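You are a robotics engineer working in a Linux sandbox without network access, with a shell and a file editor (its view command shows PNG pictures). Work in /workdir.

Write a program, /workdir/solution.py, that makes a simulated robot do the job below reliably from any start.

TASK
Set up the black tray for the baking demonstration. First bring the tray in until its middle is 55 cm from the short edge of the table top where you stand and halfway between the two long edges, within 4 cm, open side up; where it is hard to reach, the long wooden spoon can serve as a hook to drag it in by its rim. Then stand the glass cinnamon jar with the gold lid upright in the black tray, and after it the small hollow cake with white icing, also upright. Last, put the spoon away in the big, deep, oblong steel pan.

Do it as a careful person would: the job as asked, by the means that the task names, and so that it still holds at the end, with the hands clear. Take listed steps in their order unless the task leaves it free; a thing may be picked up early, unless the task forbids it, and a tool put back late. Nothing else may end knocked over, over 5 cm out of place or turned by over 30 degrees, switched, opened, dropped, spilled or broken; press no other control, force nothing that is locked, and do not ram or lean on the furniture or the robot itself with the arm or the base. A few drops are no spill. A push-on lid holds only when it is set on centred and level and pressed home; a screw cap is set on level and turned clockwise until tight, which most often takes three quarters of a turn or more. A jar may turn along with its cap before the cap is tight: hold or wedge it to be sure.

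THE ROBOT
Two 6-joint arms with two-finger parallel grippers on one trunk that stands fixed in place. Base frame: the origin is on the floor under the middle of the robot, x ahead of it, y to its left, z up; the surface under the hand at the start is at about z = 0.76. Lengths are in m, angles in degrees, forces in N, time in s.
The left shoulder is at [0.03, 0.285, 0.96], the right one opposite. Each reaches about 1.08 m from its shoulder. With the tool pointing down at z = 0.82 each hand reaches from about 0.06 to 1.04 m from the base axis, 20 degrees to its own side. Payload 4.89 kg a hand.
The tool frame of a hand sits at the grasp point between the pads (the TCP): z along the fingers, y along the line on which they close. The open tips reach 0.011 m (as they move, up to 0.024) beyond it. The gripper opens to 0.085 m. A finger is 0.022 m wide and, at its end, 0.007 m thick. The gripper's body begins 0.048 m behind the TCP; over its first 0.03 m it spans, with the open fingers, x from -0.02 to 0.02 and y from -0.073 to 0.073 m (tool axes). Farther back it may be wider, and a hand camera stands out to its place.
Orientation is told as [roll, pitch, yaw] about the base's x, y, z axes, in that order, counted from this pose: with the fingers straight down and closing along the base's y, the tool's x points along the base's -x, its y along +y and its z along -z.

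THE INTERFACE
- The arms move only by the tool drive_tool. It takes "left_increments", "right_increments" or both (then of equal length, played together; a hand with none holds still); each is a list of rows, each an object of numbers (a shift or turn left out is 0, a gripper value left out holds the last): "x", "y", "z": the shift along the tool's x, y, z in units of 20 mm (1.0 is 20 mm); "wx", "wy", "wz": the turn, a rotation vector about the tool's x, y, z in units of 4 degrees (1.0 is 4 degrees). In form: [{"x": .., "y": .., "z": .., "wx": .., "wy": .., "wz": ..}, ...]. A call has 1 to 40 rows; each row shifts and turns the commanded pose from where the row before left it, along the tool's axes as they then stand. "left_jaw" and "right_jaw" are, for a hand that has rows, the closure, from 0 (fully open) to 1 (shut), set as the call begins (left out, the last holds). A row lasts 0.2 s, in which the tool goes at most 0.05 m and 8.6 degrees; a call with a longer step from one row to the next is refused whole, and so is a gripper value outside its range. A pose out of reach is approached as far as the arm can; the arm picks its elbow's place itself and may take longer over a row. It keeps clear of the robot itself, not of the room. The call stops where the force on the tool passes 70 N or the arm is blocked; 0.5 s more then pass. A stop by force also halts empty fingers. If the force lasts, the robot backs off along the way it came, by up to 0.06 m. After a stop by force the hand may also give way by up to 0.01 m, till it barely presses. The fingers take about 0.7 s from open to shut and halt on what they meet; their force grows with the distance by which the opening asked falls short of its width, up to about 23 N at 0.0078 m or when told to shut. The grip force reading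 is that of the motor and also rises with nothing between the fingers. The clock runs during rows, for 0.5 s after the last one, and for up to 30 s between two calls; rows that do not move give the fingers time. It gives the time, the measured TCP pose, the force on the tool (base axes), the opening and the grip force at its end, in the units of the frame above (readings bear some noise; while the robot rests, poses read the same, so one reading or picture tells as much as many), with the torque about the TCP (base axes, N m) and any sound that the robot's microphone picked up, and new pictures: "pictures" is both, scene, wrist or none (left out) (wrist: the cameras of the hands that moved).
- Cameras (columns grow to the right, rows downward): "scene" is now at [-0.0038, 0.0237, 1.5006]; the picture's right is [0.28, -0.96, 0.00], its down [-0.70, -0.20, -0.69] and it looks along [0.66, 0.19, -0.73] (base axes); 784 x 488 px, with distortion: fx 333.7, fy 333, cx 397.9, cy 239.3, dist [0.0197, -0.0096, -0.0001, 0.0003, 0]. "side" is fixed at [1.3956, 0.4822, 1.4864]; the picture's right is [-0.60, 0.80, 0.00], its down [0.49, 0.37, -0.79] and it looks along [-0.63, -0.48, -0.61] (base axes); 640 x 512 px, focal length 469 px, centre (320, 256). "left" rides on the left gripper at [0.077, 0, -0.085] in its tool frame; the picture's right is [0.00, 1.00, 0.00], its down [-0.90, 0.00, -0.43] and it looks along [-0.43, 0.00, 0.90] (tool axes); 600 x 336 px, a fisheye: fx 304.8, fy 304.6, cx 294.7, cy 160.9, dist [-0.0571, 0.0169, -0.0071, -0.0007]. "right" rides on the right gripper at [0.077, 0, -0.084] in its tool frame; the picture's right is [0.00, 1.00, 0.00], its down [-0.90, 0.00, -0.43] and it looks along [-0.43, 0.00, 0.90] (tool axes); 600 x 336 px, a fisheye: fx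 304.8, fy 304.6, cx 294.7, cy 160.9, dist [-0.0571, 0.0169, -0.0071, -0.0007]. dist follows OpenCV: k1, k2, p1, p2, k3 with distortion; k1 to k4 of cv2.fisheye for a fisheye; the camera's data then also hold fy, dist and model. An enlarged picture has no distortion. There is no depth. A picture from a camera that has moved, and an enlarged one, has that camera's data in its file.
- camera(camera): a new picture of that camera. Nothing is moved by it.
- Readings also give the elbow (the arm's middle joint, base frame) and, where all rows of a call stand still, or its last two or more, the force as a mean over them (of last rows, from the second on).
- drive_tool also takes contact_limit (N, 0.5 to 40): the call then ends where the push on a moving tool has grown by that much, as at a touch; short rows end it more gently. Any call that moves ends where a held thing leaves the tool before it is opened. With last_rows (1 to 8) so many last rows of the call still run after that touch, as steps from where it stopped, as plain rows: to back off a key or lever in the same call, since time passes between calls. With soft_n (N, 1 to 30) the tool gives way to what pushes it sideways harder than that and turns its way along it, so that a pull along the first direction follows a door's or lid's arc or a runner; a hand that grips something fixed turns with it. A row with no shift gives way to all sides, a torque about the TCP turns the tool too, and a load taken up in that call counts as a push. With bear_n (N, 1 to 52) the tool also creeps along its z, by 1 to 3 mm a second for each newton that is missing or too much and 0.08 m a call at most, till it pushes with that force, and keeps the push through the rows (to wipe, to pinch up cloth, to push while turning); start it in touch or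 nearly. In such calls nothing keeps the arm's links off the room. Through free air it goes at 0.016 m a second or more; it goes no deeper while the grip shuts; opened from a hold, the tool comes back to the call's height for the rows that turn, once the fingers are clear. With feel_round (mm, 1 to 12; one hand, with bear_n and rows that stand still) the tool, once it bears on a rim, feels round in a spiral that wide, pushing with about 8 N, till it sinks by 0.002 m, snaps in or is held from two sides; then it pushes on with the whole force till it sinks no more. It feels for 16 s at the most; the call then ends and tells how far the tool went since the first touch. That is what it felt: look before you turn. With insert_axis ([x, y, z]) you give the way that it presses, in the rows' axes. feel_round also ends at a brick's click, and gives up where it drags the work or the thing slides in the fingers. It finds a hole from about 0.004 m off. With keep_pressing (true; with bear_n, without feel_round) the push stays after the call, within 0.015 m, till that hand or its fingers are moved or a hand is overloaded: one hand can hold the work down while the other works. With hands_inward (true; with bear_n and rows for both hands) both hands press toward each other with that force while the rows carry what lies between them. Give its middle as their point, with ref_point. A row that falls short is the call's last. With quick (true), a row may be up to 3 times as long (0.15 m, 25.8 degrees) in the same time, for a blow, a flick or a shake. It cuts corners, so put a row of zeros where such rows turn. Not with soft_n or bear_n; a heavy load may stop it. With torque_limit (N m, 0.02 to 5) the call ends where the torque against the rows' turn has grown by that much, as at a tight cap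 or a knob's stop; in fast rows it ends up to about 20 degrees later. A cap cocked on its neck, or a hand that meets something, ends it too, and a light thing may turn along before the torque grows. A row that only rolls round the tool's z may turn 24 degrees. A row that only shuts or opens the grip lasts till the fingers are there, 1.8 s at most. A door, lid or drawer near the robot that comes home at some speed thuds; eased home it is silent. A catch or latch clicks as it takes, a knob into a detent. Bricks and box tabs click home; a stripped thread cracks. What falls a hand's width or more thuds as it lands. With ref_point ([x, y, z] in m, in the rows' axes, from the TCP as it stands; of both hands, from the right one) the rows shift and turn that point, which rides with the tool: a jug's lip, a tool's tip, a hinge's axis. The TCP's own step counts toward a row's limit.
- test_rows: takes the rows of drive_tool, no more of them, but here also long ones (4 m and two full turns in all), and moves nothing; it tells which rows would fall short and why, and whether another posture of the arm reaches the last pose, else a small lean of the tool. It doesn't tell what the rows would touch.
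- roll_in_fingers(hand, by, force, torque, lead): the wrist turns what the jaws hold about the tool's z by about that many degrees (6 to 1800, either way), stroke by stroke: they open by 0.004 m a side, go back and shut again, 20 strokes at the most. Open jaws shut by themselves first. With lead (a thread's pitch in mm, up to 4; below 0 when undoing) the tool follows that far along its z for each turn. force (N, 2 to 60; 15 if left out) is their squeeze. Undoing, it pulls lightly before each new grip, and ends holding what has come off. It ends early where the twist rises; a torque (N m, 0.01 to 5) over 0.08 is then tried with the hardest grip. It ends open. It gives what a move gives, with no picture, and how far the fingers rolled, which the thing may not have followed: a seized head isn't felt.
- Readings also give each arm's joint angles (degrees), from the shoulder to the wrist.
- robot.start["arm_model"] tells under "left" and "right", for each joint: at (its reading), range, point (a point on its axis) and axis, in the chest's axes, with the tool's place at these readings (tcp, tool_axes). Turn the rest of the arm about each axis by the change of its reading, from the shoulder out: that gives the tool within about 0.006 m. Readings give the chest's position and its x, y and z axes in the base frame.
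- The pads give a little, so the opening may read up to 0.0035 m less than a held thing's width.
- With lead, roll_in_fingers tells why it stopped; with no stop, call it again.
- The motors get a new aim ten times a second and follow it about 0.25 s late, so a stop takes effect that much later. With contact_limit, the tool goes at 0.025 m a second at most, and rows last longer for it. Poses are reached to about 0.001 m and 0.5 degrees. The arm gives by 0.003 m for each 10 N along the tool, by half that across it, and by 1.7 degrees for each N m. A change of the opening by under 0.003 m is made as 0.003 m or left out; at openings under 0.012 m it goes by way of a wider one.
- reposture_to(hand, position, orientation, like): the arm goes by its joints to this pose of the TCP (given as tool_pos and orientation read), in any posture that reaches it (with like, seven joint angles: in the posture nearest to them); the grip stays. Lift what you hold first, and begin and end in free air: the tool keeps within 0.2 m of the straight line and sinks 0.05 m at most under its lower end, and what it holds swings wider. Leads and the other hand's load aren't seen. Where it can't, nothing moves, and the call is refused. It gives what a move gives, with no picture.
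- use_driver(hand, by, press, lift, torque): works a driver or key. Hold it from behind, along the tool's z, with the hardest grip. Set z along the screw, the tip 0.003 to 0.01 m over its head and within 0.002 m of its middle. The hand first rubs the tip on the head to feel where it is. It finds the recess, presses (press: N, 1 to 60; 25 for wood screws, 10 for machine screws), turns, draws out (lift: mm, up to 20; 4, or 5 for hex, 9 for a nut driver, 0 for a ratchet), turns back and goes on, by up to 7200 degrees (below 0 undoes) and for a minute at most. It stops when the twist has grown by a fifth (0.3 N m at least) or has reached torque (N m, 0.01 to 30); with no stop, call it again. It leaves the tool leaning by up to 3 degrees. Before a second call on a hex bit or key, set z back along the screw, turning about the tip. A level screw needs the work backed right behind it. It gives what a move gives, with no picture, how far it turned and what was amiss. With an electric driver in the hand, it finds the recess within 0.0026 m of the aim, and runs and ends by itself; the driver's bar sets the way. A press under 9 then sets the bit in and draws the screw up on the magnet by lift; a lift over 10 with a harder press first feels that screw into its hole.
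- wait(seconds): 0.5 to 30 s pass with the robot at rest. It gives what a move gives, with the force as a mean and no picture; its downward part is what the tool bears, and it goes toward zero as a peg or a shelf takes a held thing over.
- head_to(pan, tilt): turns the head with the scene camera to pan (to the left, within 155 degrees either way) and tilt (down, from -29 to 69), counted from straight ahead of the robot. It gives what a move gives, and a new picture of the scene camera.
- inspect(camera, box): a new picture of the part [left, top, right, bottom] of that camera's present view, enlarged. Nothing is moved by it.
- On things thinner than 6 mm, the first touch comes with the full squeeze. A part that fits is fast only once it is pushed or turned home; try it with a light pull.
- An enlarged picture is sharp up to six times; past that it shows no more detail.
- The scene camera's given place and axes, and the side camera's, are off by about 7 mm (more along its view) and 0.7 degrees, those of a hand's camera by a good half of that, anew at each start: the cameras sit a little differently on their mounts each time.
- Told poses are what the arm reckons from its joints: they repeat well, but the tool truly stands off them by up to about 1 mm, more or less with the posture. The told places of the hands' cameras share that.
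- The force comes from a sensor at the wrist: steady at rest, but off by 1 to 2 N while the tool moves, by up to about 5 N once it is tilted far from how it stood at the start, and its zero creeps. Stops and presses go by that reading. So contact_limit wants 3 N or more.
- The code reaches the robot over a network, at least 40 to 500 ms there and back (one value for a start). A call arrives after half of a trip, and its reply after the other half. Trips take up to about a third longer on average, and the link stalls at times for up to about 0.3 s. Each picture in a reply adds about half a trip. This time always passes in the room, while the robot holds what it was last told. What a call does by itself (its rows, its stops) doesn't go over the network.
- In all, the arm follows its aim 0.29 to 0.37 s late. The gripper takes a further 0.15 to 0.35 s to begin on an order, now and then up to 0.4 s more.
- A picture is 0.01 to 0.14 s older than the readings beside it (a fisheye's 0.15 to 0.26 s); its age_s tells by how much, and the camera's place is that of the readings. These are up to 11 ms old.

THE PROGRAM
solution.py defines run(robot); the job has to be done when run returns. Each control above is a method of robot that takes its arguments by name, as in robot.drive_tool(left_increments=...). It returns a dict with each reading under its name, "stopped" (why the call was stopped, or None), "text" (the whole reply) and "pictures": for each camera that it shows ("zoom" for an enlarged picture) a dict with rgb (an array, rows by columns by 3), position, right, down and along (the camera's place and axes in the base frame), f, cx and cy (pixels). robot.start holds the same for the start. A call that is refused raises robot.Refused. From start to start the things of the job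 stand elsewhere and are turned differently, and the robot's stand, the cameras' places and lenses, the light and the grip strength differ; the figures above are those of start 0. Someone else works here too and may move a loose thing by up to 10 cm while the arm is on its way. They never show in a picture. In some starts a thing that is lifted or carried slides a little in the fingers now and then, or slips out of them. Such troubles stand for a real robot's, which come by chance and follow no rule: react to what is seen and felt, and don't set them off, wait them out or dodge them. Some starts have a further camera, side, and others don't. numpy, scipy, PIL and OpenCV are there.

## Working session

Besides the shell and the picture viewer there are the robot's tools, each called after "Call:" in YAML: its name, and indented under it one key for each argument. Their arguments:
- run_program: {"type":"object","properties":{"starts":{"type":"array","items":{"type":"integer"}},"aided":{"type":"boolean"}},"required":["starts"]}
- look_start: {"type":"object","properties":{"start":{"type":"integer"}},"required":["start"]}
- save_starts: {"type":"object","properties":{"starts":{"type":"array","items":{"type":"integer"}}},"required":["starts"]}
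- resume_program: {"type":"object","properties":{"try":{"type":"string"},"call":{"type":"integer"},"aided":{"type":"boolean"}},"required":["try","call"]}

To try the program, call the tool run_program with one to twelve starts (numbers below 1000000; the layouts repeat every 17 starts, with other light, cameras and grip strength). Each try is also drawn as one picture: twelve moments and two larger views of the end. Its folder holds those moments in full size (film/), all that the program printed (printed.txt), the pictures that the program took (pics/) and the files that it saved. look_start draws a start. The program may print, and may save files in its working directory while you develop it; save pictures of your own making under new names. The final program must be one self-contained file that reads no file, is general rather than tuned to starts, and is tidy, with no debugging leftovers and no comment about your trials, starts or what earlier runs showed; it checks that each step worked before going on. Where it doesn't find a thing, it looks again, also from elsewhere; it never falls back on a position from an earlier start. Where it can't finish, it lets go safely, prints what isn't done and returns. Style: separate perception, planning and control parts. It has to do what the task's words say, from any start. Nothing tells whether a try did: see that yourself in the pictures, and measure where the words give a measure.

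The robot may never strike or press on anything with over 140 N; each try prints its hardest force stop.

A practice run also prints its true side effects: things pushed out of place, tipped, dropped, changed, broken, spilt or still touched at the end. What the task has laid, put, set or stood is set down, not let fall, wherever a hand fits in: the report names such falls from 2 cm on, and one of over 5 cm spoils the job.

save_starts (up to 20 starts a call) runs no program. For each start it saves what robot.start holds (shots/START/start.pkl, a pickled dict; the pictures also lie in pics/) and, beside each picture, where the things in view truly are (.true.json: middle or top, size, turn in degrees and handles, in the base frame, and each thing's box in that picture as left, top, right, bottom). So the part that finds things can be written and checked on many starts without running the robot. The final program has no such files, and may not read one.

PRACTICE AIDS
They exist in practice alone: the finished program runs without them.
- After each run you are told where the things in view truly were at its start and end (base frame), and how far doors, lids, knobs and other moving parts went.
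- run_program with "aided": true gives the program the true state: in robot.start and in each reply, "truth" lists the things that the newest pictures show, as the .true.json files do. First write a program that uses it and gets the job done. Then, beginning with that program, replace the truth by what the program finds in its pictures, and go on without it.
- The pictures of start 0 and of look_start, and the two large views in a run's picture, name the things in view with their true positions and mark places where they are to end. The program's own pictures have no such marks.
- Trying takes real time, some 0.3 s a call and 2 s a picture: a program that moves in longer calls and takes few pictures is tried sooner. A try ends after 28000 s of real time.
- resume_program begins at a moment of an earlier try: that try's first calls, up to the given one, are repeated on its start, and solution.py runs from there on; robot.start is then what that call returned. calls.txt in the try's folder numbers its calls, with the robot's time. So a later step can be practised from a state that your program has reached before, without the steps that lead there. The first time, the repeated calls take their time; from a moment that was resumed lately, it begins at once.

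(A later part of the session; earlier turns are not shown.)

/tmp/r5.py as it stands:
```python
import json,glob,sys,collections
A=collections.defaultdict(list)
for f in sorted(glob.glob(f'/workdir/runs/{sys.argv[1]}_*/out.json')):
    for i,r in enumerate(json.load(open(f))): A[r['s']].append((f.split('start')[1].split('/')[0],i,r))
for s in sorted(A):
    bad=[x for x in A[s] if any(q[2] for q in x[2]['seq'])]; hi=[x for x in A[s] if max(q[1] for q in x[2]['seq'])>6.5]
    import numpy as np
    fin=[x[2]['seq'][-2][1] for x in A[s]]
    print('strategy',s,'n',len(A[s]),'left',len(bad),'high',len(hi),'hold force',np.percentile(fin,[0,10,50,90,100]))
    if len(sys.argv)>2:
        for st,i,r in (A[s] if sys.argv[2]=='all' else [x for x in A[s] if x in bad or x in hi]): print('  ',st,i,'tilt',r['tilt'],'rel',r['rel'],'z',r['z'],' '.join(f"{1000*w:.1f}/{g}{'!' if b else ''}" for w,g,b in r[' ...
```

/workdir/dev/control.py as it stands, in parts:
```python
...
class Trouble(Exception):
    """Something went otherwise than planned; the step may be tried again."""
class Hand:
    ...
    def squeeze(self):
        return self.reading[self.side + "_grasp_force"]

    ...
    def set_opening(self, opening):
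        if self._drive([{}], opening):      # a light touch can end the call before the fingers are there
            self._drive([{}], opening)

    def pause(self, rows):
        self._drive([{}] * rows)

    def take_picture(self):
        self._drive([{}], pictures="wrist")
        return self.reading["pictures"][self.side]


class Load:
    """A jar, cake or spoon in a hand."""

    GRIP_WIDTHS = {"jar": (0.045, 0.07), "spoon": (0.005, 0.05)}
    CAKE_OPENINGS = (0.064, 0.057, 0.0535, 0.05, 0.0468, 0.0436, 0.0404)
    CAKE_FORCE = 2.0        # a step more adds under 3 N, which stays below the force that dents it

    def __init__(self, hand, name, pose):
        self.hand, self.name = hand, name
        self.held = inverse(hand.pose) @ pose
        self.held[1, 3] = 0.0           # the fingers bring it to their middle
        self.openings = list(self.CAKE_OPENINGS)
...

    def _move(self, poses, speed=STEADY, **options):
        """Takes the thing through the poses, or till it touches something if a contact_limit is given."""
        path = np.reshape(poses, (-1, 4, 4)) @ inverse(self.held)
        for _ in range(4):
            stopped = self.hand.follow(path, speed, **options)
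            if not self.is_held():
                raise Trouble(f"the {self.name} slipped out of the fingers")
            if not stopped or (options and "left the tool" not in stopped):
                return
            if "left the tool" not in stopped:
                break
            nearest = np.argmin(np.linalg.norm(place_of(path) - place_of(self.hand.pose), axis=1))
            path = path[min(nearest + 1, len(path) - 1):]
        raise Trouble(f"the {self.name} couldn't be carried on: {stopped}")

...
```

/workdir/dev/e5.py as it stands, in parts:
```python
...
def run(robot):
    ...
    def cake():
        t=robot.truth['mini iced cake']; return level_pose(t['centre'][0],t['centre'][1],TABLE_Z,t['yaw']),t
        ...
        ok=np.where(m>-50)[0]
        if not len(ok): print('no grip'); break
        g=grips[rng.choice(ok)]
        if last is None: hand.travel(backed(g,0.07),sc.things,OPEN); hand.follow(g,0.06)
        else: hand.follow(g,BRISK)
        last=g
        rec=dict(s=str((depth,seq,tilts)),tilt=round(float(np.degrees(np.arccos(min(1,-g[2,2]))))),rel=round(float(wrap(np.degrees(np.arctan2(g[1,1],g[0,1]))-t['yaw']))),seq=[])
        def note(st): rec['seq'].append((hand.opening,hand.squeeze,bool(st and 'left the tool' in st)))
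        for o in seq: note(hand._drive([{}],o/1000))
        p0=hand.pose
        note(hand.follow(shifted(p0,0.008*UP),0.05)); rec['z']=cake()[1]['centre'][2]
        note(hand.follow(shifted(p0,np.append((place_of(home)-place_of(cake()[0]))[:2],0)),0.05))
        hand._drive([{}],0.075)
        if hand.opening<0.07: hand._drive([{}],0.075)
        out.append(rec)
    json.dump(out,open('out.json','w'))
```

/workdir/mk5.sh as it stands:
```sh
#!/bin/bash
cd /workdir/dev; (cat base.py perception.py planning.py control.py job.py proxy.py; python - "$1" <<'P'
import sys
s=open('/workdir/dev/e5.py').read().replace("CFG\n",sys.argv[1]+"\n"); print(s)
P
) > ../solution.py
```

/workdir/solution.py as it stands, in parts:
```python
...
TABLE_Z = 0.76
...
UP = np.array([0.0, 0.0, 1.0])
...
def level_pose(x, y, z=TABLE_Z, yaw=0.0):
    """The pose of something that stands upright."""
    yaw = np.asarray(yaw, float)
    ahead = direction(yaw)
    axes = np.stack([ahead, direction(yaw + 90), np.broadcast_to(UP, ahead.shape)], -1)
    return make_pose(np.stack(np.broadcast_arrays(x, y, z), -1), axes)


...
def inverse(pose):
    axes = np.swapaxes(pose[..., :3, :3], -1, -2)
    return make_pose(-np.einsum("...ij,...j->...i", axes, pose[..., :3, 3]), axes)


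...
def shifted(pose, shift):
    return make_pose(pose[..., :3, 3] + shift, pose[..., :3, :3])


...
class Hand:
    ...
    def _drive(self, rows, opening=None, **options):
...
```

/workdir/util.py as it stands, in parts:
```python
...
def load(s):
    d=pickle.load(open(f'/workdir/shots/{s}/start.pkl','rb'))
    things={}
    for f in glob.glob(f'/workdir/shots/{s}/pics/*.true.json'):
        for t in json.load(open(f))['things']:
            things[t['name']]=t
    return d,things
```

Call:
run_program:
  starts: [68,70,55,57,62,64]
  aided: true

```text
start 68: the program ran to its end; ended at 233 s after 142 calls; force stops 0; side effects: none; picture: runs/015_start68/film.png
truly, at the start (base frame, m): black tray middle [1.016, -0.014, 0.791], turned -156.0 degrees; skirted table top top [1.145, 0.0, 0.76], turned 180.0 degrees; sealed cinnamon jar middle [0.705, -0.294, 0.808], turned -38.0 degrees; mini iced cake middle [0.93, -0.294, 0.802], turned -152.0 degrees; wooden spoon middle [0.578, 0.15, 0.768], turned -90.0 degrees; deep steel pan middle [0.4, -0.13, 0.814], turned -90.0 degrees; lidded tub lid middle [0.485, 0.25, 0.824], turned -175.0 degrees; lidded tub middle [0.485, 0.25, 0.793], turned -175.0 degrees
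truly, at the end (base frame, m): black tray middle [1.016, -0.014, 0.791], turned -156.0 degrees; skirted table top top [1.145, 0.0, 0.76], turned 180.0 degrees; sealed cinnamon jar middle [0.705, -0.294, 0.808], turned -38.0 degrees; mini iced cake middle [0.931, -0.294, 0.803], turned -151.0 degrees; wooden spoon middle [0.578, 0.15, 0.768], turned -90.0 degrees; deep steel pan middle [0.4, -0.13, 0.814], turned -90.0 degrees; baking mat middle [1.05, -0.02, 0.761], its own corners [[1.386, 0.241, 0.761], [0.697, 0.218, 0.761], [0.714, -0.282, 0.761], [1.403, -0.258, 0.761]], 100% lying open; lidded tub lid middle [0.485, 0.25, 0.824], turned -175.0 degrees; lidded tub middle [0.485, 0.25, 0.793], turned -175.0 degrees

start 70: the program ran to its end; ended at 165 s after 122 calls; force stops 0; side effects: none; picture: runs/015_start70/film.png
truly, at the start (base frame, m): black tray middle [0.95, 0.09, 0.791], turned 179.0 degrees; skirted table top top [1.145, 0.0, 0.76], turned 180.0 degrees; sealed cinnamon jar middle [0.702, -0.248, 0.808], turned -179.0 degrees; mini iced cake middle [0.97, -0.23, 0.802], turned -180.0 degrees; wooden spoon middle [0.578, 0.15, 0.768], turned -90.0 degrees; deep steel pan middle [0.4, -0.13, 0.814], turned -90.0 degrees; lidded tub lid middle [0.485, 0.25, 0.824], turned -175.0 degrees; steel tray middle [0.4, -0.13, 0.78], turned -90.0 degrees; lidded tub middle [0.485, 0.25, 0.793], turned -175.0 degrees
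truly, at the end (base frame, m): black tray middle [0.95, 0.09, 0.791], turned 179.0 degrees; skirted table top top [1.145, 0.0, 0.76], turned 180.0 degrees; sealed cinnamon jar middle [0.702, -0.248, 0.808], turned -179.0 degrees; mini iced cake middle [0.968, -0.23, 0.804], turned -161.0 degrees; wooden spoon middle [0.578, 0.15, 0.768], turned -90.0 degrees; deep steel pan middle [0.4, -0.13, 0.814], turned -90.0 degrees; baking mat middle [1.05, -0.02, 0.761], its own corners [[1.386, 0.241, 0.761], [0.697, 0.217, 0.761], [0.714, -0.282, 0.761], [1.403, -0.258, 0.761]], 100% lying open; lidded tub lid middle [0.485, 0.25, 0.824], turned -175.0 degrees; lidded tub middle [0.485, 0.25, 0.793], turned -175.0 degrees

start 55: the program ran to its end; ended at 192 s after 122 calls; force stops 0; side effects: none; picture: runs/015_start55/film.png
truly, at the start (base frame, m): black tray middle [0.981, 0.142, 0.791], turned 178.0 degrees; skirted table top top [1.195, 0.1, 0.76], turned 180.0 degrees; sealed cinnamon jar middle [0.77, -0.117, 0.809], turned -160.0 degrees; mini iced cake middle [0.871, -0.196, 0.803], turned 150.0 degrees; wooden spoon middle [0.628, 0.25, 0.768], turned -90.0 degrees; deep steel pan middle [0.45, -0.03, 0.814], turned -90.0 degrees; lidded tub lid middle [0.535, 0.35, 0.824], turned -175.0 degrees; lidded tub middle [0.535, 0.35, 0.793], turned -175.0 degrees; steel tray middle [0.45, -0.03, 0.78], turned -90.0 degrees
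truly, at the end (base frame, m): black tray middle [0.981, 0.142, 0.791], turned 178.0 degrees; skirted table top top [1.195, 0.1, 0.76], turned 180.0 degrees; sealed cinnamon jar middle [0.77, -0.117, 0.809], turned -160.0 degrees; mini iced cake middle [0.872, -0.195, 0.803], turned 146.0 degrees; wooden spoon middle [0.628, 0.25, 0.768], turned -90.0 degrees; deep steel pan middle [0.45, -0.03, 0.814], turned -90.0 degrees; baking mat middle [1.1, 0.08, 0.761], its own corners [[1.436, 0.341, 0.761], [0.747, 0.318, 0.761], [0.764, -0.182, 0.761], [1.453, -0.158, 0.761]], 100% lying open; lidded tub lid middle [0.535, 0.35, 0.824], turned -175.0 degrees; lidded tub middle [0.535, 0.35, 0.793], turned -175.0 degrees

start 57: the program ran to its end; ended at 215 s after 122 calls; force stops 0; side effects: none; picture: runs/015_start57/film.png
truly, at the start (base frame, m): black tray middle [0.881, 0.202, 0.791], turned -10.0 degrees; skirted table top top [1.145, 0.1, 0.76], turned 180.0 degrees; sealed cinnamon jar middle [0.587, -0.143, 0.807], turned 135.0 degrees; mini iced cake middle [0.814, -0.194, 0.803], turned 89.0 degrees; wooden spoon middle [0.578, 0.25, 0.768], turned -90.0 degrees; deep steel pan middle [0.4, -0.03, 0.814], turned -90.0 degrees; lidded tub lid middle [0.485, 0.35, 0.824], turned -175.0 degrees; lidded tub middle [0.485, 0.35, 0.793], turned -175.0 degrees; steel tray middle [0.4, -0.03, 0.78], turned -90.0 degrees
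truly, at the end (base frame, m): black tray middle [0.881, 0.201, 0.791], turned -10.0 degrees; skirted table top top [1.145, 0.1, 0.76], turned 180.0 degrees; sealed cinnamon jar middle [0.587, -0.143, 0.807], turned 135.0 degrees; mini iced cake middle [0.814, -0.194, 0.803], turned 84.0 degrees; wooden spoon middle [0.578, 0.25, 0.768], turned -90.0 degrees; deep steel pan middle [0.4, -0.03, 0.814], turned -90.0 degrees; lidded tub lid middle [0.485, 0.35, 0.824], turned -175.0 degrees; baking mat middle [1.05, 0.08, 0.761], its own corners [[1.386, 0.341, 0.761], [0.697, 0.317, 0.761], [0.715, -0.181, 0.761], [1.403, -0.158, 0.761]], 100% lying open; lidded tub middle [0.485, 0.35, 0.793], turned -175.0 degrees; steel tray middle [0.4, -0.03, 0.78], turned -90.0 degrees

start 62: the program ran to its end; ended at 176 s after 122 calls; force stops 0; side effects: mini c broken; picture: runs/015_start62/film.png
truly, at the start (base frame, m): black tray middle [1.005, 0.149, 0.791], turned -175.0 degrees; skirted table top top [1.145, 0.1, 0.76], turned -180.0 degrees; sealed cinnamon jar middle [0.589, -0.191, 0.807], turned 115.0 degrees; mini iced cake middle [0.898, -0.204, 0.802], turned -101.0 degrees; wooden spoon middle [0.578, 0.25, 0.768], turned -90.0 degrees; deep steel pan middle [0.4, -0.03, 0.814], turned -90.0 degrees; lidded tub lid middle [0.485, 0.35, 0.824], turned -175.0 degrees; lidded tub middle [0.485, 0.35, 0.793], turned -175.0 degrees; steel tray middle [0.4, -0.03, 0.78], turned -90.0 degrees
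truly, at the end (base frame, m): black tray middle [1.005, 0.149, 0.791], turned -175.0 degrees; skirted table top top [1.145, 0.1, 0.76], turned -180.0 degrees; sealed cinnamon jar middle [0.589, -0.191, 0.807], turned 115.0 degrees; mini iced cake middle [0.899, -0.205, 0.802], turned -104.0 degrees; wooden spoon middle [0.578, 0.25, 0.768], turned -90.0 degrees; deep steel pan middle [0.4, -0.03, 0.814], turned -90.0 degrees; baking mat middle [1.05, 0.08, 0.761], its own corners [[1.386, 0.342, 0.761], [0.696, 0.318, 0.761], [0.714, -0.182, 0.761], [1.404, -0.158, 0.761]], 100% lying open; lidded tub lid middle [0.485, 0.35, 0.824], turned -175.0 degrees; lidded tub middle [0.485, 0.35, 0.793], turned -175.0 degrees

start 64: the program ran to its end; ended at 156 s after 102 calls; force stops 0; side effects: none; picture: runs/015_start64/film.png
truly, at the start (base frame, m): black tray middle [0.871, 0.178, 0.791], turned -86.0 degrees; skirted table top top [1.145, 0.1, 0.76], turned -180.0 degrees; sealed cinnamon jar middle [0.624, -0.126, 0.807], turned 169.0 degrees; mini iced cake middle [0.832, -0.193, 0.802], turned 155.0 degrees; wooden spoon middle [0.578, 0.25, 0.768], turned -90.0 degrees; deep steel pan middle [0.4, -0.03, 0.814], turned -90.0 degrees; lidded tub lid middle [0.485, 0.35, 0.824], turned -175.0 degrees; lidded tub middle [0.485, 0.35, 0.793], turned -175.0 degrees; steel tray middle [0.4, -0.03, 0.78], turned -90.0 degrees
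truly, at the end (base frame, m): black tray middle [0.871, 0.178, 0.791], turned -86.0 degrees; skirted table top top [1.145, 0.1, 0.76], turned -180.0 degrees; sealed cinnamon jar middle [0.624, -0.126, 0.807], turned 169.0 degrees; mini iced cake middle [0.832, -0.193, 0.803], turned 163.0 degrees; wooden spoon middle [0.578, 0.25, 0.768], turned -90.0 degrees; deep steel pan middle [0.4, -0.03, 0.814], turned -90.0 degrees; baking mat middle [1.05, 0.08, 0.761], its own corners [[1.386, 0.342, 0.761], [0.696, 0.318, 0.761], [0.714, -0.182, 0.761], [1.404, -0.158, 0.761]], 100% lying open; lidded tub lid middle [0.485, 0.35, 0.824], turned -175.0 degrees; lidded tub middle [0.485, 0.35, 0.793], turned -175.0 degrees
```

```bash
cd /workdir; python /tmp/r5.py 015 all
```

```text
strategy (0.015, [62, 55], [0, -15, -28, -40, 15, 28, 40]) n 20 left 10 high 1 hold force [0.4  0.5  1.2  1.87 4.  ]
   57 0 tilt 15 rel 1 z 0.81 62.3/0.1 56.0/1.3 55.7/1.0 55.7/1.0
   57 1 tilt 15 rel -29 z 0.811 62.9/0.1 54.8/1.6 54.8/1.2 54.8/1.2
   57 2 tilt 0 rel -22 z 0.811 61.5/0.0 55.1/1.0 55.1/1.2 55.1/1.7
   57 3 tilt 28 rel -48 z 0.81 62.1/0.1 55.7/1.4 55.7/0.5! 55.7/0.8
   57 4 tilt 28 rel -58 z 0.811 62.3/0.1 54.5/1.5 54.5/0.5 54.5/0.8
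   57 5 tilt 28 rel -72 z 0.804 62.3/0.1 56.0/1.2 56.3/4.0! 56.0/2.3
   57 6 tilt 0 rel -42 z 0.811 62.9/0.1 54.8/2.0! 54.8/1.8 54.8/1.3
   57 7 tilt 15 rel -34 z 0.807 62.3/0.1 53.1/14.3 56.0/1.6! 56.0/2.3
   57 8 tilt 28 rel -50 z 0.811 62.1/0.0 55.7/1.0 55.1/1.1 55.7/1.2!
   57 9 tilt 40 rel -66 z 0.803 62.3/0.1 58.0/0.0! 56.0/2.5! 55.7/1.5
   57 10 tilt 28 rel -39 z 0.811 62.9/0.1 55.1/1.5 54.8/1.4 54.8/1.4
   57 11 tilt 40 rel -48 z 0.81 62.1/0.0 55.1/1.7 55.1/1.0! 55.1/1.1
   57 12 tilt 15 rel -34 z 0.805 62.3/0.2 56.0/1.4 58.0/1.4! 55.7/1.8!
   57 13 tilt 15 rel -27 z 0.811 62.3/0.1 55.7/1.0 55.1/0.6 55.1/0.8
   57 14 tilt 0 rel -50 z 0.811 62.3/0.1 55.7/0.8! 55.7/1.3 56.0/1.7
   57 15 tilt 0 rel -36 z 0.81 61.5/0.1 55.1/1.7 55.1/1.3 55.1/1.5
   57 16 tilt 28 rel -66 z 0.811 62.1/0.1 55.7/1.8 55.7/0.6 55.7/1.0
   57 17 tilt 15 rel -59 z 0.803 62.3/0.1 56.3/0.1! 55.7/0.4 55.7/1.1
   57 18 tilt 40 rel -84 z 0.811 61.5/0.1 55.1/0.9 55.1/1.0 55.1/0.9
   57 19 tilt 15 rel -62 z 0.811 62.1/0.0 55.7/1.7 55.7/1.2 55.7/1.4
strategy (0.028, [52], [0, -15, -28, -40, 15, 28, 40]) n 20 left 9 high 1 hold force [0.7  1.   1.95 3.57 4.7 ]
   64 0 tilt 15 rel -20 z 0.81 50.5/3.0 50.5/3.5 50.5/2.7
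   64 1 tilt 15 rel -16 z 0.811 52.8/1.2! 52.8/1.1 52.8/1.9
   64 2 tilt 28 rel -32 z 0.81 50.5/4.0 50.5/4.2 50.5/3.9
   64 3 tilt 28 rel -45 z 0.81 52.8/1.8! 52.5/0.7 52.5/1.6
   64 4 tilt 28 rel -40 z 0.812 53.1/2.4! 50.8/2.3 50.8/2.2
   64 5 tilt 40 rel -46 z 0.811 52.5/1.8 52.5/1.4 52.5/1.9
   64 6 tilt 28 rel -60 z 0.811 50.8/3.5 50.8/2.5 50.8/2.8
   64 7 tilt 28 rel -67 z 0.811 52.8/2.1! 52.8/1.7 52.8/1.3
   64 8 tilt 40 rel -74 z 0.803 53.6/1.9! 51.6/4.7 54.8/9.2!
   64 9 tilt 40 rel -48 z 0.811 52.5/1.7 52.5/1.0 52.5/1.4
   64 10 tilt 40 rel -26 z 0.812 52.8/1.6! 52.8/1.1 52.8/1.0
   64 11 tilt 28 rel -14 z 0.811 51.6/1.8 51.6/1.7 51.6/1.6
   64 12 tilt 15 rel -7 z 0.811 51.3/2.6 51.3/2.6 51.3/2.3
   64 13 tilt 28 rel -9 z 0.804 55.7/0.1! 52.8/1.6! 52.5/1.1
   64 14 tilt 28 rel -20 z 0.812 51.3/2.4 51.3/1.4 51.3/1.5
   64 15 tilt 40 rel 2 z 0.811 50.8/3.6 50.8/3.1 50.8/2.9
   64 16 tilt 40 rel 11 z 0.805 53.6/5.0! 52.8/2.2! 52.8/2.2
   64 17 tilt 28 rel 45 z 0.811 50.8/3.4 50.8/2.6 50.8/3.2
   64 18 tilt 28 rel 54 z 0.811 52.8/1.1! 52.8/1.0 52.8/1.5
   64 19 tilt 15 rel 32 z 0.81 52.5/2.4 52.5/2.2 52.5/1.4
strategy (0.028, [62, 52], [0, -15, -28, -40, 15, 28, 40]) n 20 left 3 high 0 hold force [0.4  0.89 1.7  2.72 3.7 ]
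   55 0 tilt 15 rel -158 z 0.811 62.4/0.1 52.8/2.3 52.8/1.4 52.8/2.1
   55 1 tilt 15 rel -150 z 0.811 62.9/0.0 52.0/3.4 52.0/2.2 52.0/3.0
   55 2 tilt 15 rel -137 z 0.811 61.9/0.0 52.8/2.6 52.8/2.7 52.8/2.1
   55 3 tilt 15 rel -144 z 0.811 62.4/0.2 51.5/3.6 51.5/3.7 51.5/3.9
   55 4 tilt 15 rel -156 z 0.811 62.4/0.1 52.5/2.6! 52.0/2.2 52.5/2.2
   55 5 tilt 40 rel -172 z 0.81 61.9/0.1 52.8/2.5 52.8/2.5 52.8/2.1
   55 6 tilt 40 rel -179 z 0.811 62.9/0.1 54.3/1.5! 49.9/2.9 49.9/2.5
   55 7 tilt 40 rel 164 z 0.81 61.6/0.0 52.0/0.8 52.0/1.3 52.0/0.8
   55 8 tilt 40 rel 178 z 0.811 61.9/0.0 52.5/2.1 52.5/1.4 52.5/1.7
   55 9 tilt 40 rel -160 z 0.811 62.4/0.0 51.5/1.5 51.2/1.4 51.2/0.7
   55 10 tilt 40 rel -176 z 0.81 62.4/0.0 51.2/1.8 51.2/2.0 51.2/2.1
   55 11 tilt 15 rel 162 z 0.811 61.9/0.1 52.0/1.0 52.0/0.4 52.5/1.2
   55 12 tilt 28 rel -176 z 0.811 62.4/0.2 52.8/1.8 52.8/1.3 52.8/1.6
   55 13 tilt 28 rel 170 z 0.811 62.4/0.1 51.2/1.1 51.2/1.7 51.2/1.3
   55 14 tilt 40 rel 160 z 0.81 61.9/0.1 52.5/1.6 52.5/0.9 52.5/0.7
   55 15 tilt 28 rel 177 z 0.811 62.4/0.0 50.7/3.4 50.7/2.3 50.7/2.3
   55 16 tilt 28 rel 152 z 0.811 62.4/0.0 51.5/2.2 51.5/1.7 51.5/1.7
   55 17 tilt 15 rel 154 z 0.811 62.4/0.1 52.5/0.6! 52.0/1.1 52.0/1.0
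   55 18 tilt 0 rel 160 z 0.811 61.9/0.0 52.5/1.3 52.5/0.8 52.5/1.2
   55 19 tilt 15 rel -170 z 0.811 62.4/0.0 50.7/2.6 50.7/2.0 50.7/1.7
strategy (0.028, [62, 55], [0, -15, -28, -40, 15, 28, 40]) n 20 left 3 high 0 hold force [0.4 0.6 1.  1.6 1.8]
   70 0 tilt 28 rel 38 z 0.81 62.3/0.1 55.7/2.0 55.7/0.8! 55.7/1.7
   70 1 tilt 15 rel 36 z 0.811 62.9/0.0 54.0/2.4 53.6/1.8 54.0/1.6
   70 2 tilt 28 rel 52 z 0.811 62.9/0.1 54.7/1.6 54.7/1.2 54.7/1.0
   70 3 tilt 28 rel 29 z 0.812 62.9/0.2 54.7/1.9 54.7/1.5 54.7/1.7
   70 4 tilt 40 rel 38 z 0.812 62.9/0.0 54.7/1.5 54.7/1.5 54.7/2.2
   70 5 tilt 28 rel 37 z 0.814 62.3/0.0 54.0/1.7 54.0/1.6 54.0/2.3
   70 6 tilt 15 rel 60 z 0.812 61.9/0.1 55.3/0.4 55.3/0.6 55.3/1.0
   70 7 tilt 28 rel 58 z 0.812 62.3/0.0 55.7/1.7 55.7/1.0 55.7/0.9
   70 8 tilt 40 rel 42 z 0.811 62.3/0.1 54.3/1.7 54.3/1.6 54.3/1.4
   70 9 tilt 28 rel 52 z 0.811 62.3/0.2 54.3/1.9 54.0/1.0 54.0/0.8
   70 10 tilt 15 rel 60 z 0.812 61.9/0.0 55.3/1.3 55.3/0.8 55.3/0.8
   70 11 tilt 15 rel 58 z 0.812 62.3/0.0 55.7/0.9 55.7/1.2 55.7/1.4
   70 12 tilt 28 rel 58 z 0.81 62.3/0.1 54.7/2.8 54.3/1.0! 54.3/1.1
   70 13 tilt 40 rel 47 z 0.812 62.3/0.3 54.7/1.4 54.7/1.3 54.7/0.9
   70 14 tilt 28 rel 49 z 0.814 62.3/0.0 55.3/1.8 55.3/1.4 55.3/1.2
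   70 15 tilt 28 rel 64 z 0.812 61.9/0.0 55.7/1.0 55.7/0.8 55.7/1.3!
   70 16 tilt 15 rel 49 z 0.813 62.3/0.0 55.7/1.3 55.7/0.4 55.7/0.9
   70 17 tilt 28 rel 35 z 0.812 62.3/0.1 54.7/2.3 54.7/1.0 55.3/1.4
   70 18 tilt 40 rel 20 z 0.812 61.9/0.1 55.3/0.2 55.3/0.8 55.3/0.9
   70 19 tilt 40 rel 29 z 0.812 61.9/0.1 55.7/1.3 55.3/0.6 55.3/0.8
strategy (0.028, [62, 58.5, 55], [0, -15, -28, -40, 15, 28, 40]) n 20 left 6 high 0 hold force [0.1  0.48 1.05 1.5  1.7 ]
   68 0 tilt 40 rel -66 z 0.804 62.4/0.1 58.5/0.9 64.7/0.1! 57.7/0.5 55.2/2.7!
   68 1 tilt 28 rel -70 z 0.811 61.9/0.1 59.1/0.8 55.7/1.0 55.2/1.1 55.7/0.7
   68 2 tilt 15 rel -78 z 0.811 62.4/0.1 58.8/0.8 54.9/1.5 54.9/1.5 54.9/1.1
   68 3 tilt 15 rel -78 z 0.812 61.9/0.0 59.1/0.6 55.2/0.9 55.2/0.6 55.2/1.5
   68 4 tilt 0 rel -104 z 0.811 62.4/0.0 58.5/0.5 55.2/1.4 54.9/1.0 54.9/1.2
   68 5 tilt 15 rel -80 z 0.811 61.9/0.1 59.1/0.4 55.2/0.6 55.2/1.5 55.2/1.3
   68 6 tilt 28 rel -75 z 0.811 62.4/0.1 58.5/0.6 64.7/0.1! 55.7/1.3 55.7/1.5
   68 7 tilt 15 rel -93 z 0.81 62.4/0.0 58.5/0.3 52.1/1.3 52.1/1.7 52.1/1.1
   68 8 tilt 28 rel -112 z 0.812 61.9/0.0 59.1/0.4 55.7/1.5 55.7/0.9 55.7/1.1
   68 9 tilt 40 rel -132 z 0.811 62.4/0.1 58.8/0.9 54.9/1.7 54.9/0.6 54.9/1.5
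   68 10 tilt 40 rel -144 z 0.811 61.9/0.1 58.8/0.2! 55.2/1.2 55.2/1.2 55.2/1.3
   68 11 tilt 28 rel -152 z 0.81 61.9/0.1 59.1/0.6 55.7/1.9 55.7/1.5 55.7/0.7
   68 12 tilt 28 rel -146 z 0.811 62.4/0.1 59.1/0.8 55.2/1.6 55.2/1.2 55.2/0.7
   68 13 tilt 40 rel -146 z 0.806 61.9/0.1 57.1/0.8! 55.7/0.7 56.0/1.0! 56.0/1.5
   68 14 tilt 28 rel -162 z 0.809 61.9/0.0 58.8/0.0 55.2/0.5 55.2/0.3 55.2/0.7
   68 15 tilt 28 rel -176 z 0.81 61.9/0.0 59.1/0.2 55.7/0.9 55.2/0.9 55.2/1.4
   68 16 tilt 0 rel -160 z 0.808 62.4/0.0 58.5/0.1 55.7/1.1 55.7/0.7! 55.7/1.2
   68 17 tilt 0 rel -139 z 0.811 62.4/0.1 58.8/0.3 55.2/0.9 54.9/1.5 54.9/1.0
   68 18 tilt 15 rel -130 z 0.81 61.9/0.1 58.8/0.1 55.2/0.6 55.2/1.3 55.2/1.0
   68 19 tilt 40 rel -156 z 0.809 62.4/0.0 58.5/0.0 55.7/0.9 55.7/0.1 55.7/0.7!
strategy (0.036, [62, 54], [0, 15, -15]) n 20 left 11 high 0 hold force [0.   0.   1.5  3.53 5.2 ]
   62 0 tilt 0 rel 154 z 0.81 62.8/1.2! 56.2/4.7 55.8/5.2 55.8/4.9
   62 1 tilt 0 rel 179 z 0.803 62.4/0.6! 55.4/2.7! 55.0/1.2 55.0/2.7
   62 2 tilt 0 rel 156 z 0.809 62.8/1.3! 55.4/4.4 55.0/3.8 55.0/3.9
   62 3 tilt 0 rel -168 z 0.81 62.8/0.2 54.2/2.4 54.2/2.7 54.2/3.2
   62 4 tilt 0 rel -161 z 0.81 62.4/0.4 53.4/3.0! 53.4/2.5 53.4/2.9
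   62 5 tilt 15 rel 174 z 0.81 62.4/0.0 53.0/3.6 53.0/3.5 53.0/4.1
   62 6 tilt 15 rel 174 z 0.802 62.0/0.9 56.2/1.6! 54.2/0.1 55.0/1.5
   62 7 tilt 15 rel 179 z 0.81 60.8/1.4 54.2/0.0 53.8/2.2 53.8/3.2
   62 8 tilt 0 rel -174 z 0.802 62.0/0.1 54.2/2.1 53.8/0.0! 53.8/0.5
   62 9 tilt 0 rel 179 z 0.802 62.0/0.1 53.4/2.0 52.6/0.0! 53.0/0.9
   62 10 tilt 15 rel 156 z 0.802 62.0/0.1 53.8/1.0 53.4/0.2! 53.8/1.4
   62 11 tilt 15 rel 158 z 0.808 62.8/0.0 54.2/2.2 53.8/1.5! 53.8/1.1
   62 12 tilt 15 rel 158 z 0.802 62.0/0.1 54.2/0.8 53.8/0.0! 54.2/1.2
   62 13 tilt 15 rel 172 z 0.81 62.4/0.1 52.6/1.6 52.6/1.5 52.6/1.3
   62 14 tilt 15 rel -172 z 0.81 61.6/0.1 54.2/2.1 53.8/1.4 53.8/0.9
   62 15 tilt 0 rel -180 z 0.802 62.0/0.4 54.2/1.2 53.8/0.1! 54.2/1.2
   62 16 tilt 0 rel 165 z 0.81 62.4/0.3 53.0/1.3 53.0/1.1 53.0/1.4
   62 17 tilt 0 rel -166 z 0.811 62.4/0.0 52.6/1.9 52.6/2.3 52.6/1.9
   62 18 tilt 15 rel -174 z 0.81 62.8/0.1 52.6/3.4 52.3/2.6 52.3/1.6
   62 19 tilt 0 rel -174 z 0.81 62.4/0.0 52.3/3.1 51.9/2.6 51.9/2.8
```

```bash
cd /workdir; cat > /tmp/r6.py <<'E'
import json,glob,sys,collections,numpy as np
R=[]
for f in sorted(glob.glob('/workdir/runs/01[45]_*/out.json')):
    if '015_start62' in f: continue
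    for i,r in enumerate(json.load(open(f))): r['run']=f.split('/')[3]; r['i']=i; r['ev']=any(q[2] for q in r['seq']); R.append(r)
def tab(key):
    A=collections.defaultdict(list)
    for r in R: A[key(r)].append(r['ev'])
    print(' | '.join(f"{k}: {sum(v)}/{len(v)}" for k,v in sorted(A.items())))
tab(lambda r:r['tilt']); tab(lambda r:r['run']); tab(lambda r:int(r['rel']%180//15*15)); tab(lambda r:r['i']//4)
E
python /tmp/r6.py; grep -n "left the tool" runs/015_start68/log.txt | head -3 | cut -c1-400; grep -B3 -A4 "w=0.0647" runs/015_start68/log.txt | cut -c1-170
```

```text
0: 6/14 | 15: 13/57 | 28: 24/60 | 40: 18/65
014_start64: 13/24 | 014_start68: 3/24 | 014_start69: 5/24 | 014_start70: 9/24 | 015_start55: 3/20 | 015_start57: 10/20 | 015_start64: 9/20 | 015_start68: 6/20 | 015_start70: 3/20
0: 3/15 | 15: 6/18 | 30: 6/24 | 45: 6/22 | 60: 4/11 | 75: 1/13 | 90: 3/17 | 105: 6/12 | 120: 9/19 | 135: 7/15 | 150: 6/21 | 165: 4/9
0: 12/36 | 1: 12/36 | 2: 10/36 | 3: 13/36 | 4: 10/36 | 5: 4/16
6:  [6] drive_tool {right: 1, right_jaw: 0.353} t=14.2 p=[0.9312, -0.2947, 0.8176] w=0.0647 g=0.1 F=[0.1, -0.1, -0.6] STOP stopped in row 1 (right hand): the held thing left the tool; the commanded pose is now the
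8:  [8] drive_tool {right: 2} t=17.6 p=[0.9307, -0.2934, 0.8178] w=0.0552 g=2.7 F=[1.3, -1.3, 1.3] STOP stopped in row 2 (right hand): the held thing left the tool; the commanded pose is now the
58:  [48] drive_tool {right: 1, right_jaw: 0.353} t=81.4 p=[0.9304, -0.2946, 0.817] w=0.0647 g=0.1 F=[-0.1, 0.8, -0.4] STOP stopped in row 1 (right hand): the held thing left the tool; the commanded pose is now the
  [3] drive_tool {right: 7} t=8.4 p=[0.9302, -0.2948, 0.8167] w=0.0851 g=0.2 F=[0.1, 0.1, -0.4]
  [4] drive_tool {right: 1, right_jaw: 0.271} t=10.2 p=[0.9301, -0.2948, 0.8169] w=0.0624 g=0.1 F=[0.2, 0.2, -0.4]
  [5] drive_tool {right: 1, right_jaw: 0.312} t=12.0 p=[0.9301, -0.2948, 0.8169] w=0.0585 g=0.9 F=[-0.1, 0.4, -0.4]
  [6] drive_tool {right: 1, right_jaw: 0.353} t=14.2 p=[0.9312, -0.2947, 0.8176] w=0.0647 g=0.1 F=[0.1, -0.1, -0.6] STOP stopped in row 1 (right hand): the held thing lef
  [7] drive_tool {right: 2} t=16.3 p=[0.9307, -0.2949, 0.8256] w=0.0577 g=0.5 F=[0.7, -0.2, -0.8]
  [8] drive_tool {right: 2} t=17.6 p=[0.9307, -0.2934, 0.8178] w=0.0552 g=2.7 F=[1.3, -1.3, 1.3] STOP stopped in row 2 (right hand): the held thing left the tool; the com
  [9] drive_tool {right: 1, right_jaw: 0.118} t=19.2 p=[0.9305, -0.2934, 0.8176] w=0.0748 g=0.0 F=[0.5, -0.4, -0.1]
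  [10] drive_tool {right: 3} t=20.9 p=[0.9305, -0.2949, 0.8173] w=0.0748 g=0.0 F=[0.1, -0.1, -0.2]
--
  [45] drive_tool {right: 3} t=75.9 p=[0.9304, -0.2943, 0.8171] w=0.0753 g=0.1 F=[-0.3, 0.6, -0.4]
  [46] drive_tool {right: 1, right_jaw: 0.271} t=77.4 p=[0.9305, -0.2945, 0.8168] w=0.0624 g=0.1 F=[-0.1, 0.9, -0.4]
  [47] drive_tool {right: 1, right_jaw: 0.312} t=79.2 p=[0.9304, -0.2945, 0.8169] w=0.0585 g=0.6 F=[-0.5, 0.9, -0.3]
  [48] drive_tool {right: 1, right_jaw: 0.353} t=81.4 p=[0.9304, -0.2946, 0.817] w=0.0647 g=0.1 F=[-0.1, 0.8, -0.4] STOP stopped in row 1 (right hand): the held thing lef
      truth mini iced cake [0.931, -0.295, 0.803] -> [0.931, -0.294, 0.811] yaw -148.0 -148.0 tilt 2
  [49] drive_tool {right: 2} t=83.0 p=[0.9304, -0.2944, 0.825] w=0.0557 g=1.3 F=[-0.2, 0.8, -1.1]
      truth mini iced cake [0.931, -0.294, 0.811] -> [0.93, -0.294, 0.803] yaw -148.0 -148.0 tilt 1
  [50] drive_tool {right: 2} t=84.4 p=[0.9292, -0.2945, 0.8174] w=0.0557 g=1.5 F=[-0.3, 0.5, 0.6]
```

```bash
cd /workdir; python - <<'E'
s=open('dev/e5.py').read()
s=s.replace("""        for o in seq: note(hand._drive([{}],o/1000))
""","""        for o in seq[:-1]: note(hand._drive([{}],o/1000))
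        t0=hand.reading['t']
        note(hand._drive([{'z':0.01}] if cyc%2 else [{}],seq[-1]/1000)); tr=[(hand.reading['t'],hand.opening,hand.squeeze)]
        for k in range(14):
            r=robot._r.test_rows(right_increments=[{}])
            if cyc==0 and k==0: print(r['text'],list(r))
            if 'right_gripper_width' not in r: r=robot._r.wait(seconds=0.5)
            tr.append((r['t'],r['right_gripper_width'],r['right_grasp_force']))
            if r['t']>tr[0][0]+3: break
        print(cyc,'moving' if cyc%2 else 'still','!' if rec['seq'][-1][2] else '',' '.join(f'{t-t0:.1f}:{1000*w:.1f}/{g}' for t,w,g in tr),file=robot.f)
""")
open('dev/e6.py','w').write(s)
E
sed -i 's#/workdir/dev/e5.py#/workdir/dev/'"'"'+sys.argv[2]+'"'"'.py#; s#python - "$1"#python - "$1" "${2:-e5}"#' mk5.sh; ./mk5.sh "CYCLES=24; TL=[0,-15,-28,-40,15,28,40]; STRATS={(0.832,-0.193):(0.028,[62,52],TL)}" e6; python -c "import ast;ast.parse(open('solution.py').read())"; tail -22 solution.py | head -5
```

```text
        else: hand.follow(g,BRISK)
        last=g
        rec=dict(s=str((depth,seq,tilts)),tilt=round(float(np.degrees(np.arccos(min(1,-g[2,2]))))),rel=round(float(wrap(np.degrees(np.arctan2(g[1,1],g[0,1]))-t['yaw']))),seq=[])
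        def note(st): rec['seq'].append((hand.opening,hand.squeeze,bool(st and 'left the tool' in st)))
        for o in seq[:-1]: note(hand._drive([{}],o/1000))
```

Call:
run_program:
  starts: [64]
  aided: true

```text
start 64: the program ran to its end; ended at 316 s after 290 calls; force stops 0; side effects: none; picture: runs/016_start64/film.png
truly, at the start (base frame, m): black tray middle [0.871, 0.178, 0.791], turned -86.0 degrees; skirted table top top [1.145, 0.1, 0.76], turned -180.0 degrees; sealed cinnamon jar middle [0.624, -0.126, 0.807], turned 169.0 degrees; mini iced cake middle [0.832, -0.193, 0.802], turned 155.0 degrees; wooden spoon middle [0.578, 0.25, 0.768], turned -90.0 degrees; deep steel pan middle [0.4, -0.03, 0.814], turned -90.0 degrees; lidded tub lid middle [0.485, 0.35, 0.824], turned -175.0 degrees; lidded tub middle [0.485, 0.35, 0.793], turned -175.0 degrees; steel tray middle [0.4, -0.03, 0.78], turned -90.0 degrees
truly, at the end (base frame, m): black tray middle [0.871, 0.178, 0.791], turned -86.0 degrees; skirted table top top [1.145, 0.1, 0.76], turned -180.0 degrees; sealed cinnamon jar middle [0.624, -0.126, 0.807], turned 169.0 degrees; mini iced cake middle [0.832, -0.193, 0.803], turned 168.0 degrees; wooden spoon middle [0.578, 0.25, 0.768], turned -90.0 degrees; deep steel pan middle [0.4, -0.03, 0.814], turned -90.0 degrees; baking mat middle [1.05, 0.08, 0.761], its own corners [[1.386, 0.342, 0.761], [0.696, 0.318, 0.761], [0.714, -0.181, 0.761], [1.404, -0.158, 0.761]], 100% lying open; lidded tub lid middle [0.485, 0.35, 0.824], turned -175.0 degrees; lidded tub middle [0.485, 0.35, 0.793], turned -175.0 degrees
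every row is in reach ['stopped', 'text', 'every row is in reach', 'truth', 'pictures']
```

```bash
cd /workdir; grep "^[0-9]" runs/016_start64/log.txt; python /tmp/r5.py 016 all
```

```text
0 still  1.7:50.8/3.2 3.0:50.8/3.4 4.2:50.8/2.9 5.5:50.8/3.2
1 moving ! 2.0:52.5/1.3 3.3:52.5/1.9 4.6:52.5/2.3 5.9:52.5/1.3
2 still  1.7:51.9/3.2 3.0:51.9/2.8 4.3:51.9/3.1 5.6:51.9/2.8
3 moving ! 2.0:52.8/1.2 3.4:52.8/1.5 4.6:52.8/1.2 5.9:52.8/1.2
4 still  1.6:52.5/2.5 3.0:52.5/2.5 4.3:52.5/1.8 5.6:52.5/2.3
5 moving ! 2.0:53.9/1.2 3.3:51.6/2.2 4.6:51.6/2.3 5.9:51.6/1.9
6 still ! 2.0:52.5/1.1 3.3:52.8/1.4 4.6:52.8/1.3 5.9:52.8/1.4
7 moving ! 1.8:53.1/2.7 3.1:52.8/1.0 4.4:52.8/1.3 5.7:52.8/1.1
8 still  1.4:52.5/1.7 2.7:52.5/1.6 4.0:52.5/0.9 5.3:52.5/1.8
9 moving ! 2.1:52.5/1.4 3.4:52.5/0.2 4.7:52.5/0.4 6.0:52.5/1.1
10 still ! 1.9:53.9/1.2 3.2:51.3/2.1 4.5:51.3/1.8 5.8:51.3/1.9
11 moving ! 1.9:52.8/0.9 3.2:52.8/0.9 4.5:52.8/0.8 5.9:52.8/1.0
12 still  1.5:52.5/0.9 2.8:52.5/0.7 4.1:52.5/0.7 5.4:52.5/1.3
13 moving  1.5:51.6/2.0 2.8:51.6/2.0 4.1:51.6/1.6 5.4:51.6/1.5
14 still ! 1.9:53.9/0.5 3.2:51.6/2.3 4.5:51.6/2.2 5.8:51.6/2.0
15 moving  1.6:51.6/2.1 2.9:51.6/2.2 4.2:51.6/2.2 5.5:51.6/2.4
16 still ! 2.0:52.8/1.3 3.3:52.8/1.7 4.6:52.8/1.5 5.9:52.8/1.3
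17 moving  1.4:52.5/2.4 2.7:52.5/2.5 4.0:52.5/2.3 5.3:52.5/2.1
18 still  1.6:50.5/3.1 2.9:50.5/2.6 4.4:50.5/2.0 5.8:50.5/2.6
19 moving ! 2.3:53.9/0.7 3.5:62.1/0.0 4.8:50.8/2.7 6.1:50.8/2.5
20 still ! 2.1:53.9/1.1 3.4:51.6/1.9 4.7:51.6/2.2 6.0:51.6/2.5
21 moving ! 1.9:52.8/1.4 3.2:52.8/1.2 4.5:52.8/1.4 5.8:52.8/1.8
22 still ! 1.9:52.8/1.4 3.2:52.8/0.9 4.5:52.8/1.1 5.8:52.8/1.4
23 moving  1.4:52.5/1.6 2.7:52.5/1.4 4.0:52.5/2.1 5.3:52.5/1.7
strategy (0.028, [62, 52], [0, -15, -28, -40, 15, 28, 40]) n 24 left 15 high 0 hold force [0.1  0.86 1.55 2.41 3.1 ]
   64 0 tilt 15 rel -20 z 0.81 62.1/0.0 50.8/3.2 50.5/3.1! 52.5/0.8
   64 1 tilt 15 rel -19 z 0.811 62.3/0.1 52.5/1.3! 52.5/1.3 52.5/2.2
   64 2 tilt 28 rel -34 z 0.811 62.3/0.0 51.9/3.2 51.9/2.5 51.9/2.5
   64 3 tilt 28 rel -48 z 0.81 62.3/0.1 52.8/1.2! 52.8/1.7 52.8/1.4
   64 4 tilt 28 rel -42 z 0.811 61.5/0.1 52.5/2.5 52.5/1.5 52.5/1.6
   64 5 tilt 40 rel -46 z 0.811 62.3/0.1 53.9/1.2! 51.6/2.7 51.6/2.2
   64 6 tilt 28 rel -64 z 0.811 62.3/0.1 52.5/1.1! 52.8/1.2 52.8/1.3
   64 7 tilt 28 rel -71 z 0.813 62.3/0.1 53.1/2.7! 52.8/1.2 52.8/1.1
   64 8 tilt 28 rel -78 z 0.811 62.1/0.0 52.5/1.7 52.5/1.3 52.5/1.0
   64 9 tilt 40 rel -50 z 0.81 62.3/0.1 52.5/1.4! 52.5/0.1 52.5/1.0
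   64 10 tilt 40 rel -30 z 0.812 62.3/0.0 53.9/1.2! 51.3/1.9 51.3/1.6
   64 11 tilt 40 rel -18 z 0.811 62.1/0.0 52.8/0.9! 52.8/1.2 52.8/1.0
   64 12 tilt 15 rel -18 z 0.811 62.1/0.0 52.5/0.9 52.5/0.3 52.5/0.6
   64 13 tilt 15 rel -20 z 0.811 62.1/0.0 51.6/2.0 51.6/0.8 51.6/1.2
   64 14 tilt 0 rel -12 z 0.812 62.3/0.0 53.9/0.5! 51.6/2.2 51.6/2.2
   64 15 tilt 15 rel 15 z 0.811 62.3/0.0 51.6/2.1 51.6/2.1 51.6/2.2
   64 16 tilt 28 rel 24 z 0.812 62.3/0.2 52.8/1.3! 52.8/1.0 52.8/1.3
   64 17 tilt 28 rel 44 z 0.81 61.5/0.0 52.5/2.4 52.5/2.0 52.5/1.7
   64 18 tilt 15 rel 54 z 0.811 62.3/0.1 50.5/3.1 50.5/2.2 50.5/2.6
   64 19 tilt 15 rel 24 z 0.811 62.3/0.0 53.9/0.7! 50.8/2.1 50.8/1.6
   64 20 tilt 15 rel 22 z 0.811 62.9/0.0 53.9/1.1! 51.6/1.6 51.6/1.9
   64 21 tilt 0 rel -8 z 0.811 62.3/0.0 52.8/1.4! 52.8/1.2 52.8/1.2
   64 22 tilt 28 rel -19 z 0.807 61.5/0.2 52.8/1.4! 52.8/1.5 52.8/1.8
   64 23 tilt 15 rel -33 z 0.811 61.5/0.1 52.5/1.6 52.5/1.6 52.5/1.5
```

```bash
cd /workdir; python - <<'E'
s=open('dev/control.py').read()
old=s[s.index("    def pause(self, rows):"):s.index("    def take_picture(self):")]
s=s.replace(old,'''    def steady_squeeze(self):
        """Waits until the fingers have come to rest, and returns their mean squeeze."""
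        readings = [(self.opening, self.squeeze)]
        for _ in range(12):
            if self._drive([{}] * 3):
                readings.clear()
            readings.append((self.opening, self.squeeze))
            if len(readings) >= 3 and np.ptp(readings[-3:], axis=0)[0] < 0.0007:
                break
        return np.mean(readings[-3:], axis=0)[1]

''')
old=s[s.index("    GRIP_WIDTHS = "):s.index("    def _move(self")]
s=s.replace(old,'''    LEAST_WIDTHS = {"jar": 0.045, "spoon": 0.005}
    CAKE_OPENINGS = (0.053, 0.0498, 0.0466)     # the cake is soft: the first of them that holds it is used

    def __init__(self, hand, name, pose):
        self.hand, self.name = hand, name
        self.held = inverse(hand.pose) @ pose
        self.held[1, 3] = 0.0           # the fingers bring it to their middle

    @property
    def pose(self):
        return self.hand.pose @ self.held

    def is_held(self):
        if self.name == "cake":
            return self.hand.squeeze > 1.0 or self.hand.steady_squeeze() > 0.3
        return ((self.hand.squeeze > 8.0 or self.hand.steady_squeeze() > 1.0)
                and self.hand.opening > self.LEAST_WIDTHS[self.name])

    def grasp(self):
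        """On the cake the jaws may open and shut again by themselves, so they have to rest before it is lifted."""
        for opening in self.CAKE_OPENINGS if self.name == "cake" else [0.0]:
            self.hand.set_opening(opening)
            if self.hand.steady_squeeze() > 0.9 if self.name == "cake" else self.is_held():
                return
        raise Trouble(f"the fingers didn't get hold of the {self.name}")

''')
open('dev/control.py','w').write(s)
s=open('dev/e5.py').read()
a=s.index("        for o in seq: note("); b=s.index("        hand._drive([{}],0.075)")
s=s[:a]+'''        load=Load(hand,'cake',pose); load.CAKE_OPENINGS=[o/1000 for o in seq]; n0=robot.n
        try:
            load.grasp(); note(None); rec['calls']=robot.n-n0
            tgt=level_pose(home[0,3],home[1,3],TABLE_Z+0.001,t['yaw'])
            up=shifted(load.pose,0.03*UP); load._move(up); note(hand.reading['stopped']); rec['z']=cake()[1]['centre'][2]
            load._move([up@level_pose(0,0,0,12),shifted(up,[-0.06,0.0,0.0])@level_pose(0,0,0,-8),up]); note(hand.reading['stopped']); rec['z']=(rec['z'],cake()[1]['centre'][2],rec['calls'])
            load._move(shifted(tgt,0.002*UP),0.06); note(hand.reading['stopped'])
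        except Trouble as e:
            print(cyc,e); rec.setdefault('z',0); note(None); note(None)
'''+s[b:]
open('dev/e7.py','w').write(s)
E
./mk5.sh "CYCLES=10; TL=[0,-15,-28,-40,15,28,40,-48]; STRATS={(0.832,-0.193):(0.028,[53,49.8,46.6],TL)}" e7; python -c "import ast;ast.parse(open('solution.py').read())"
```

```text
(no output)
```

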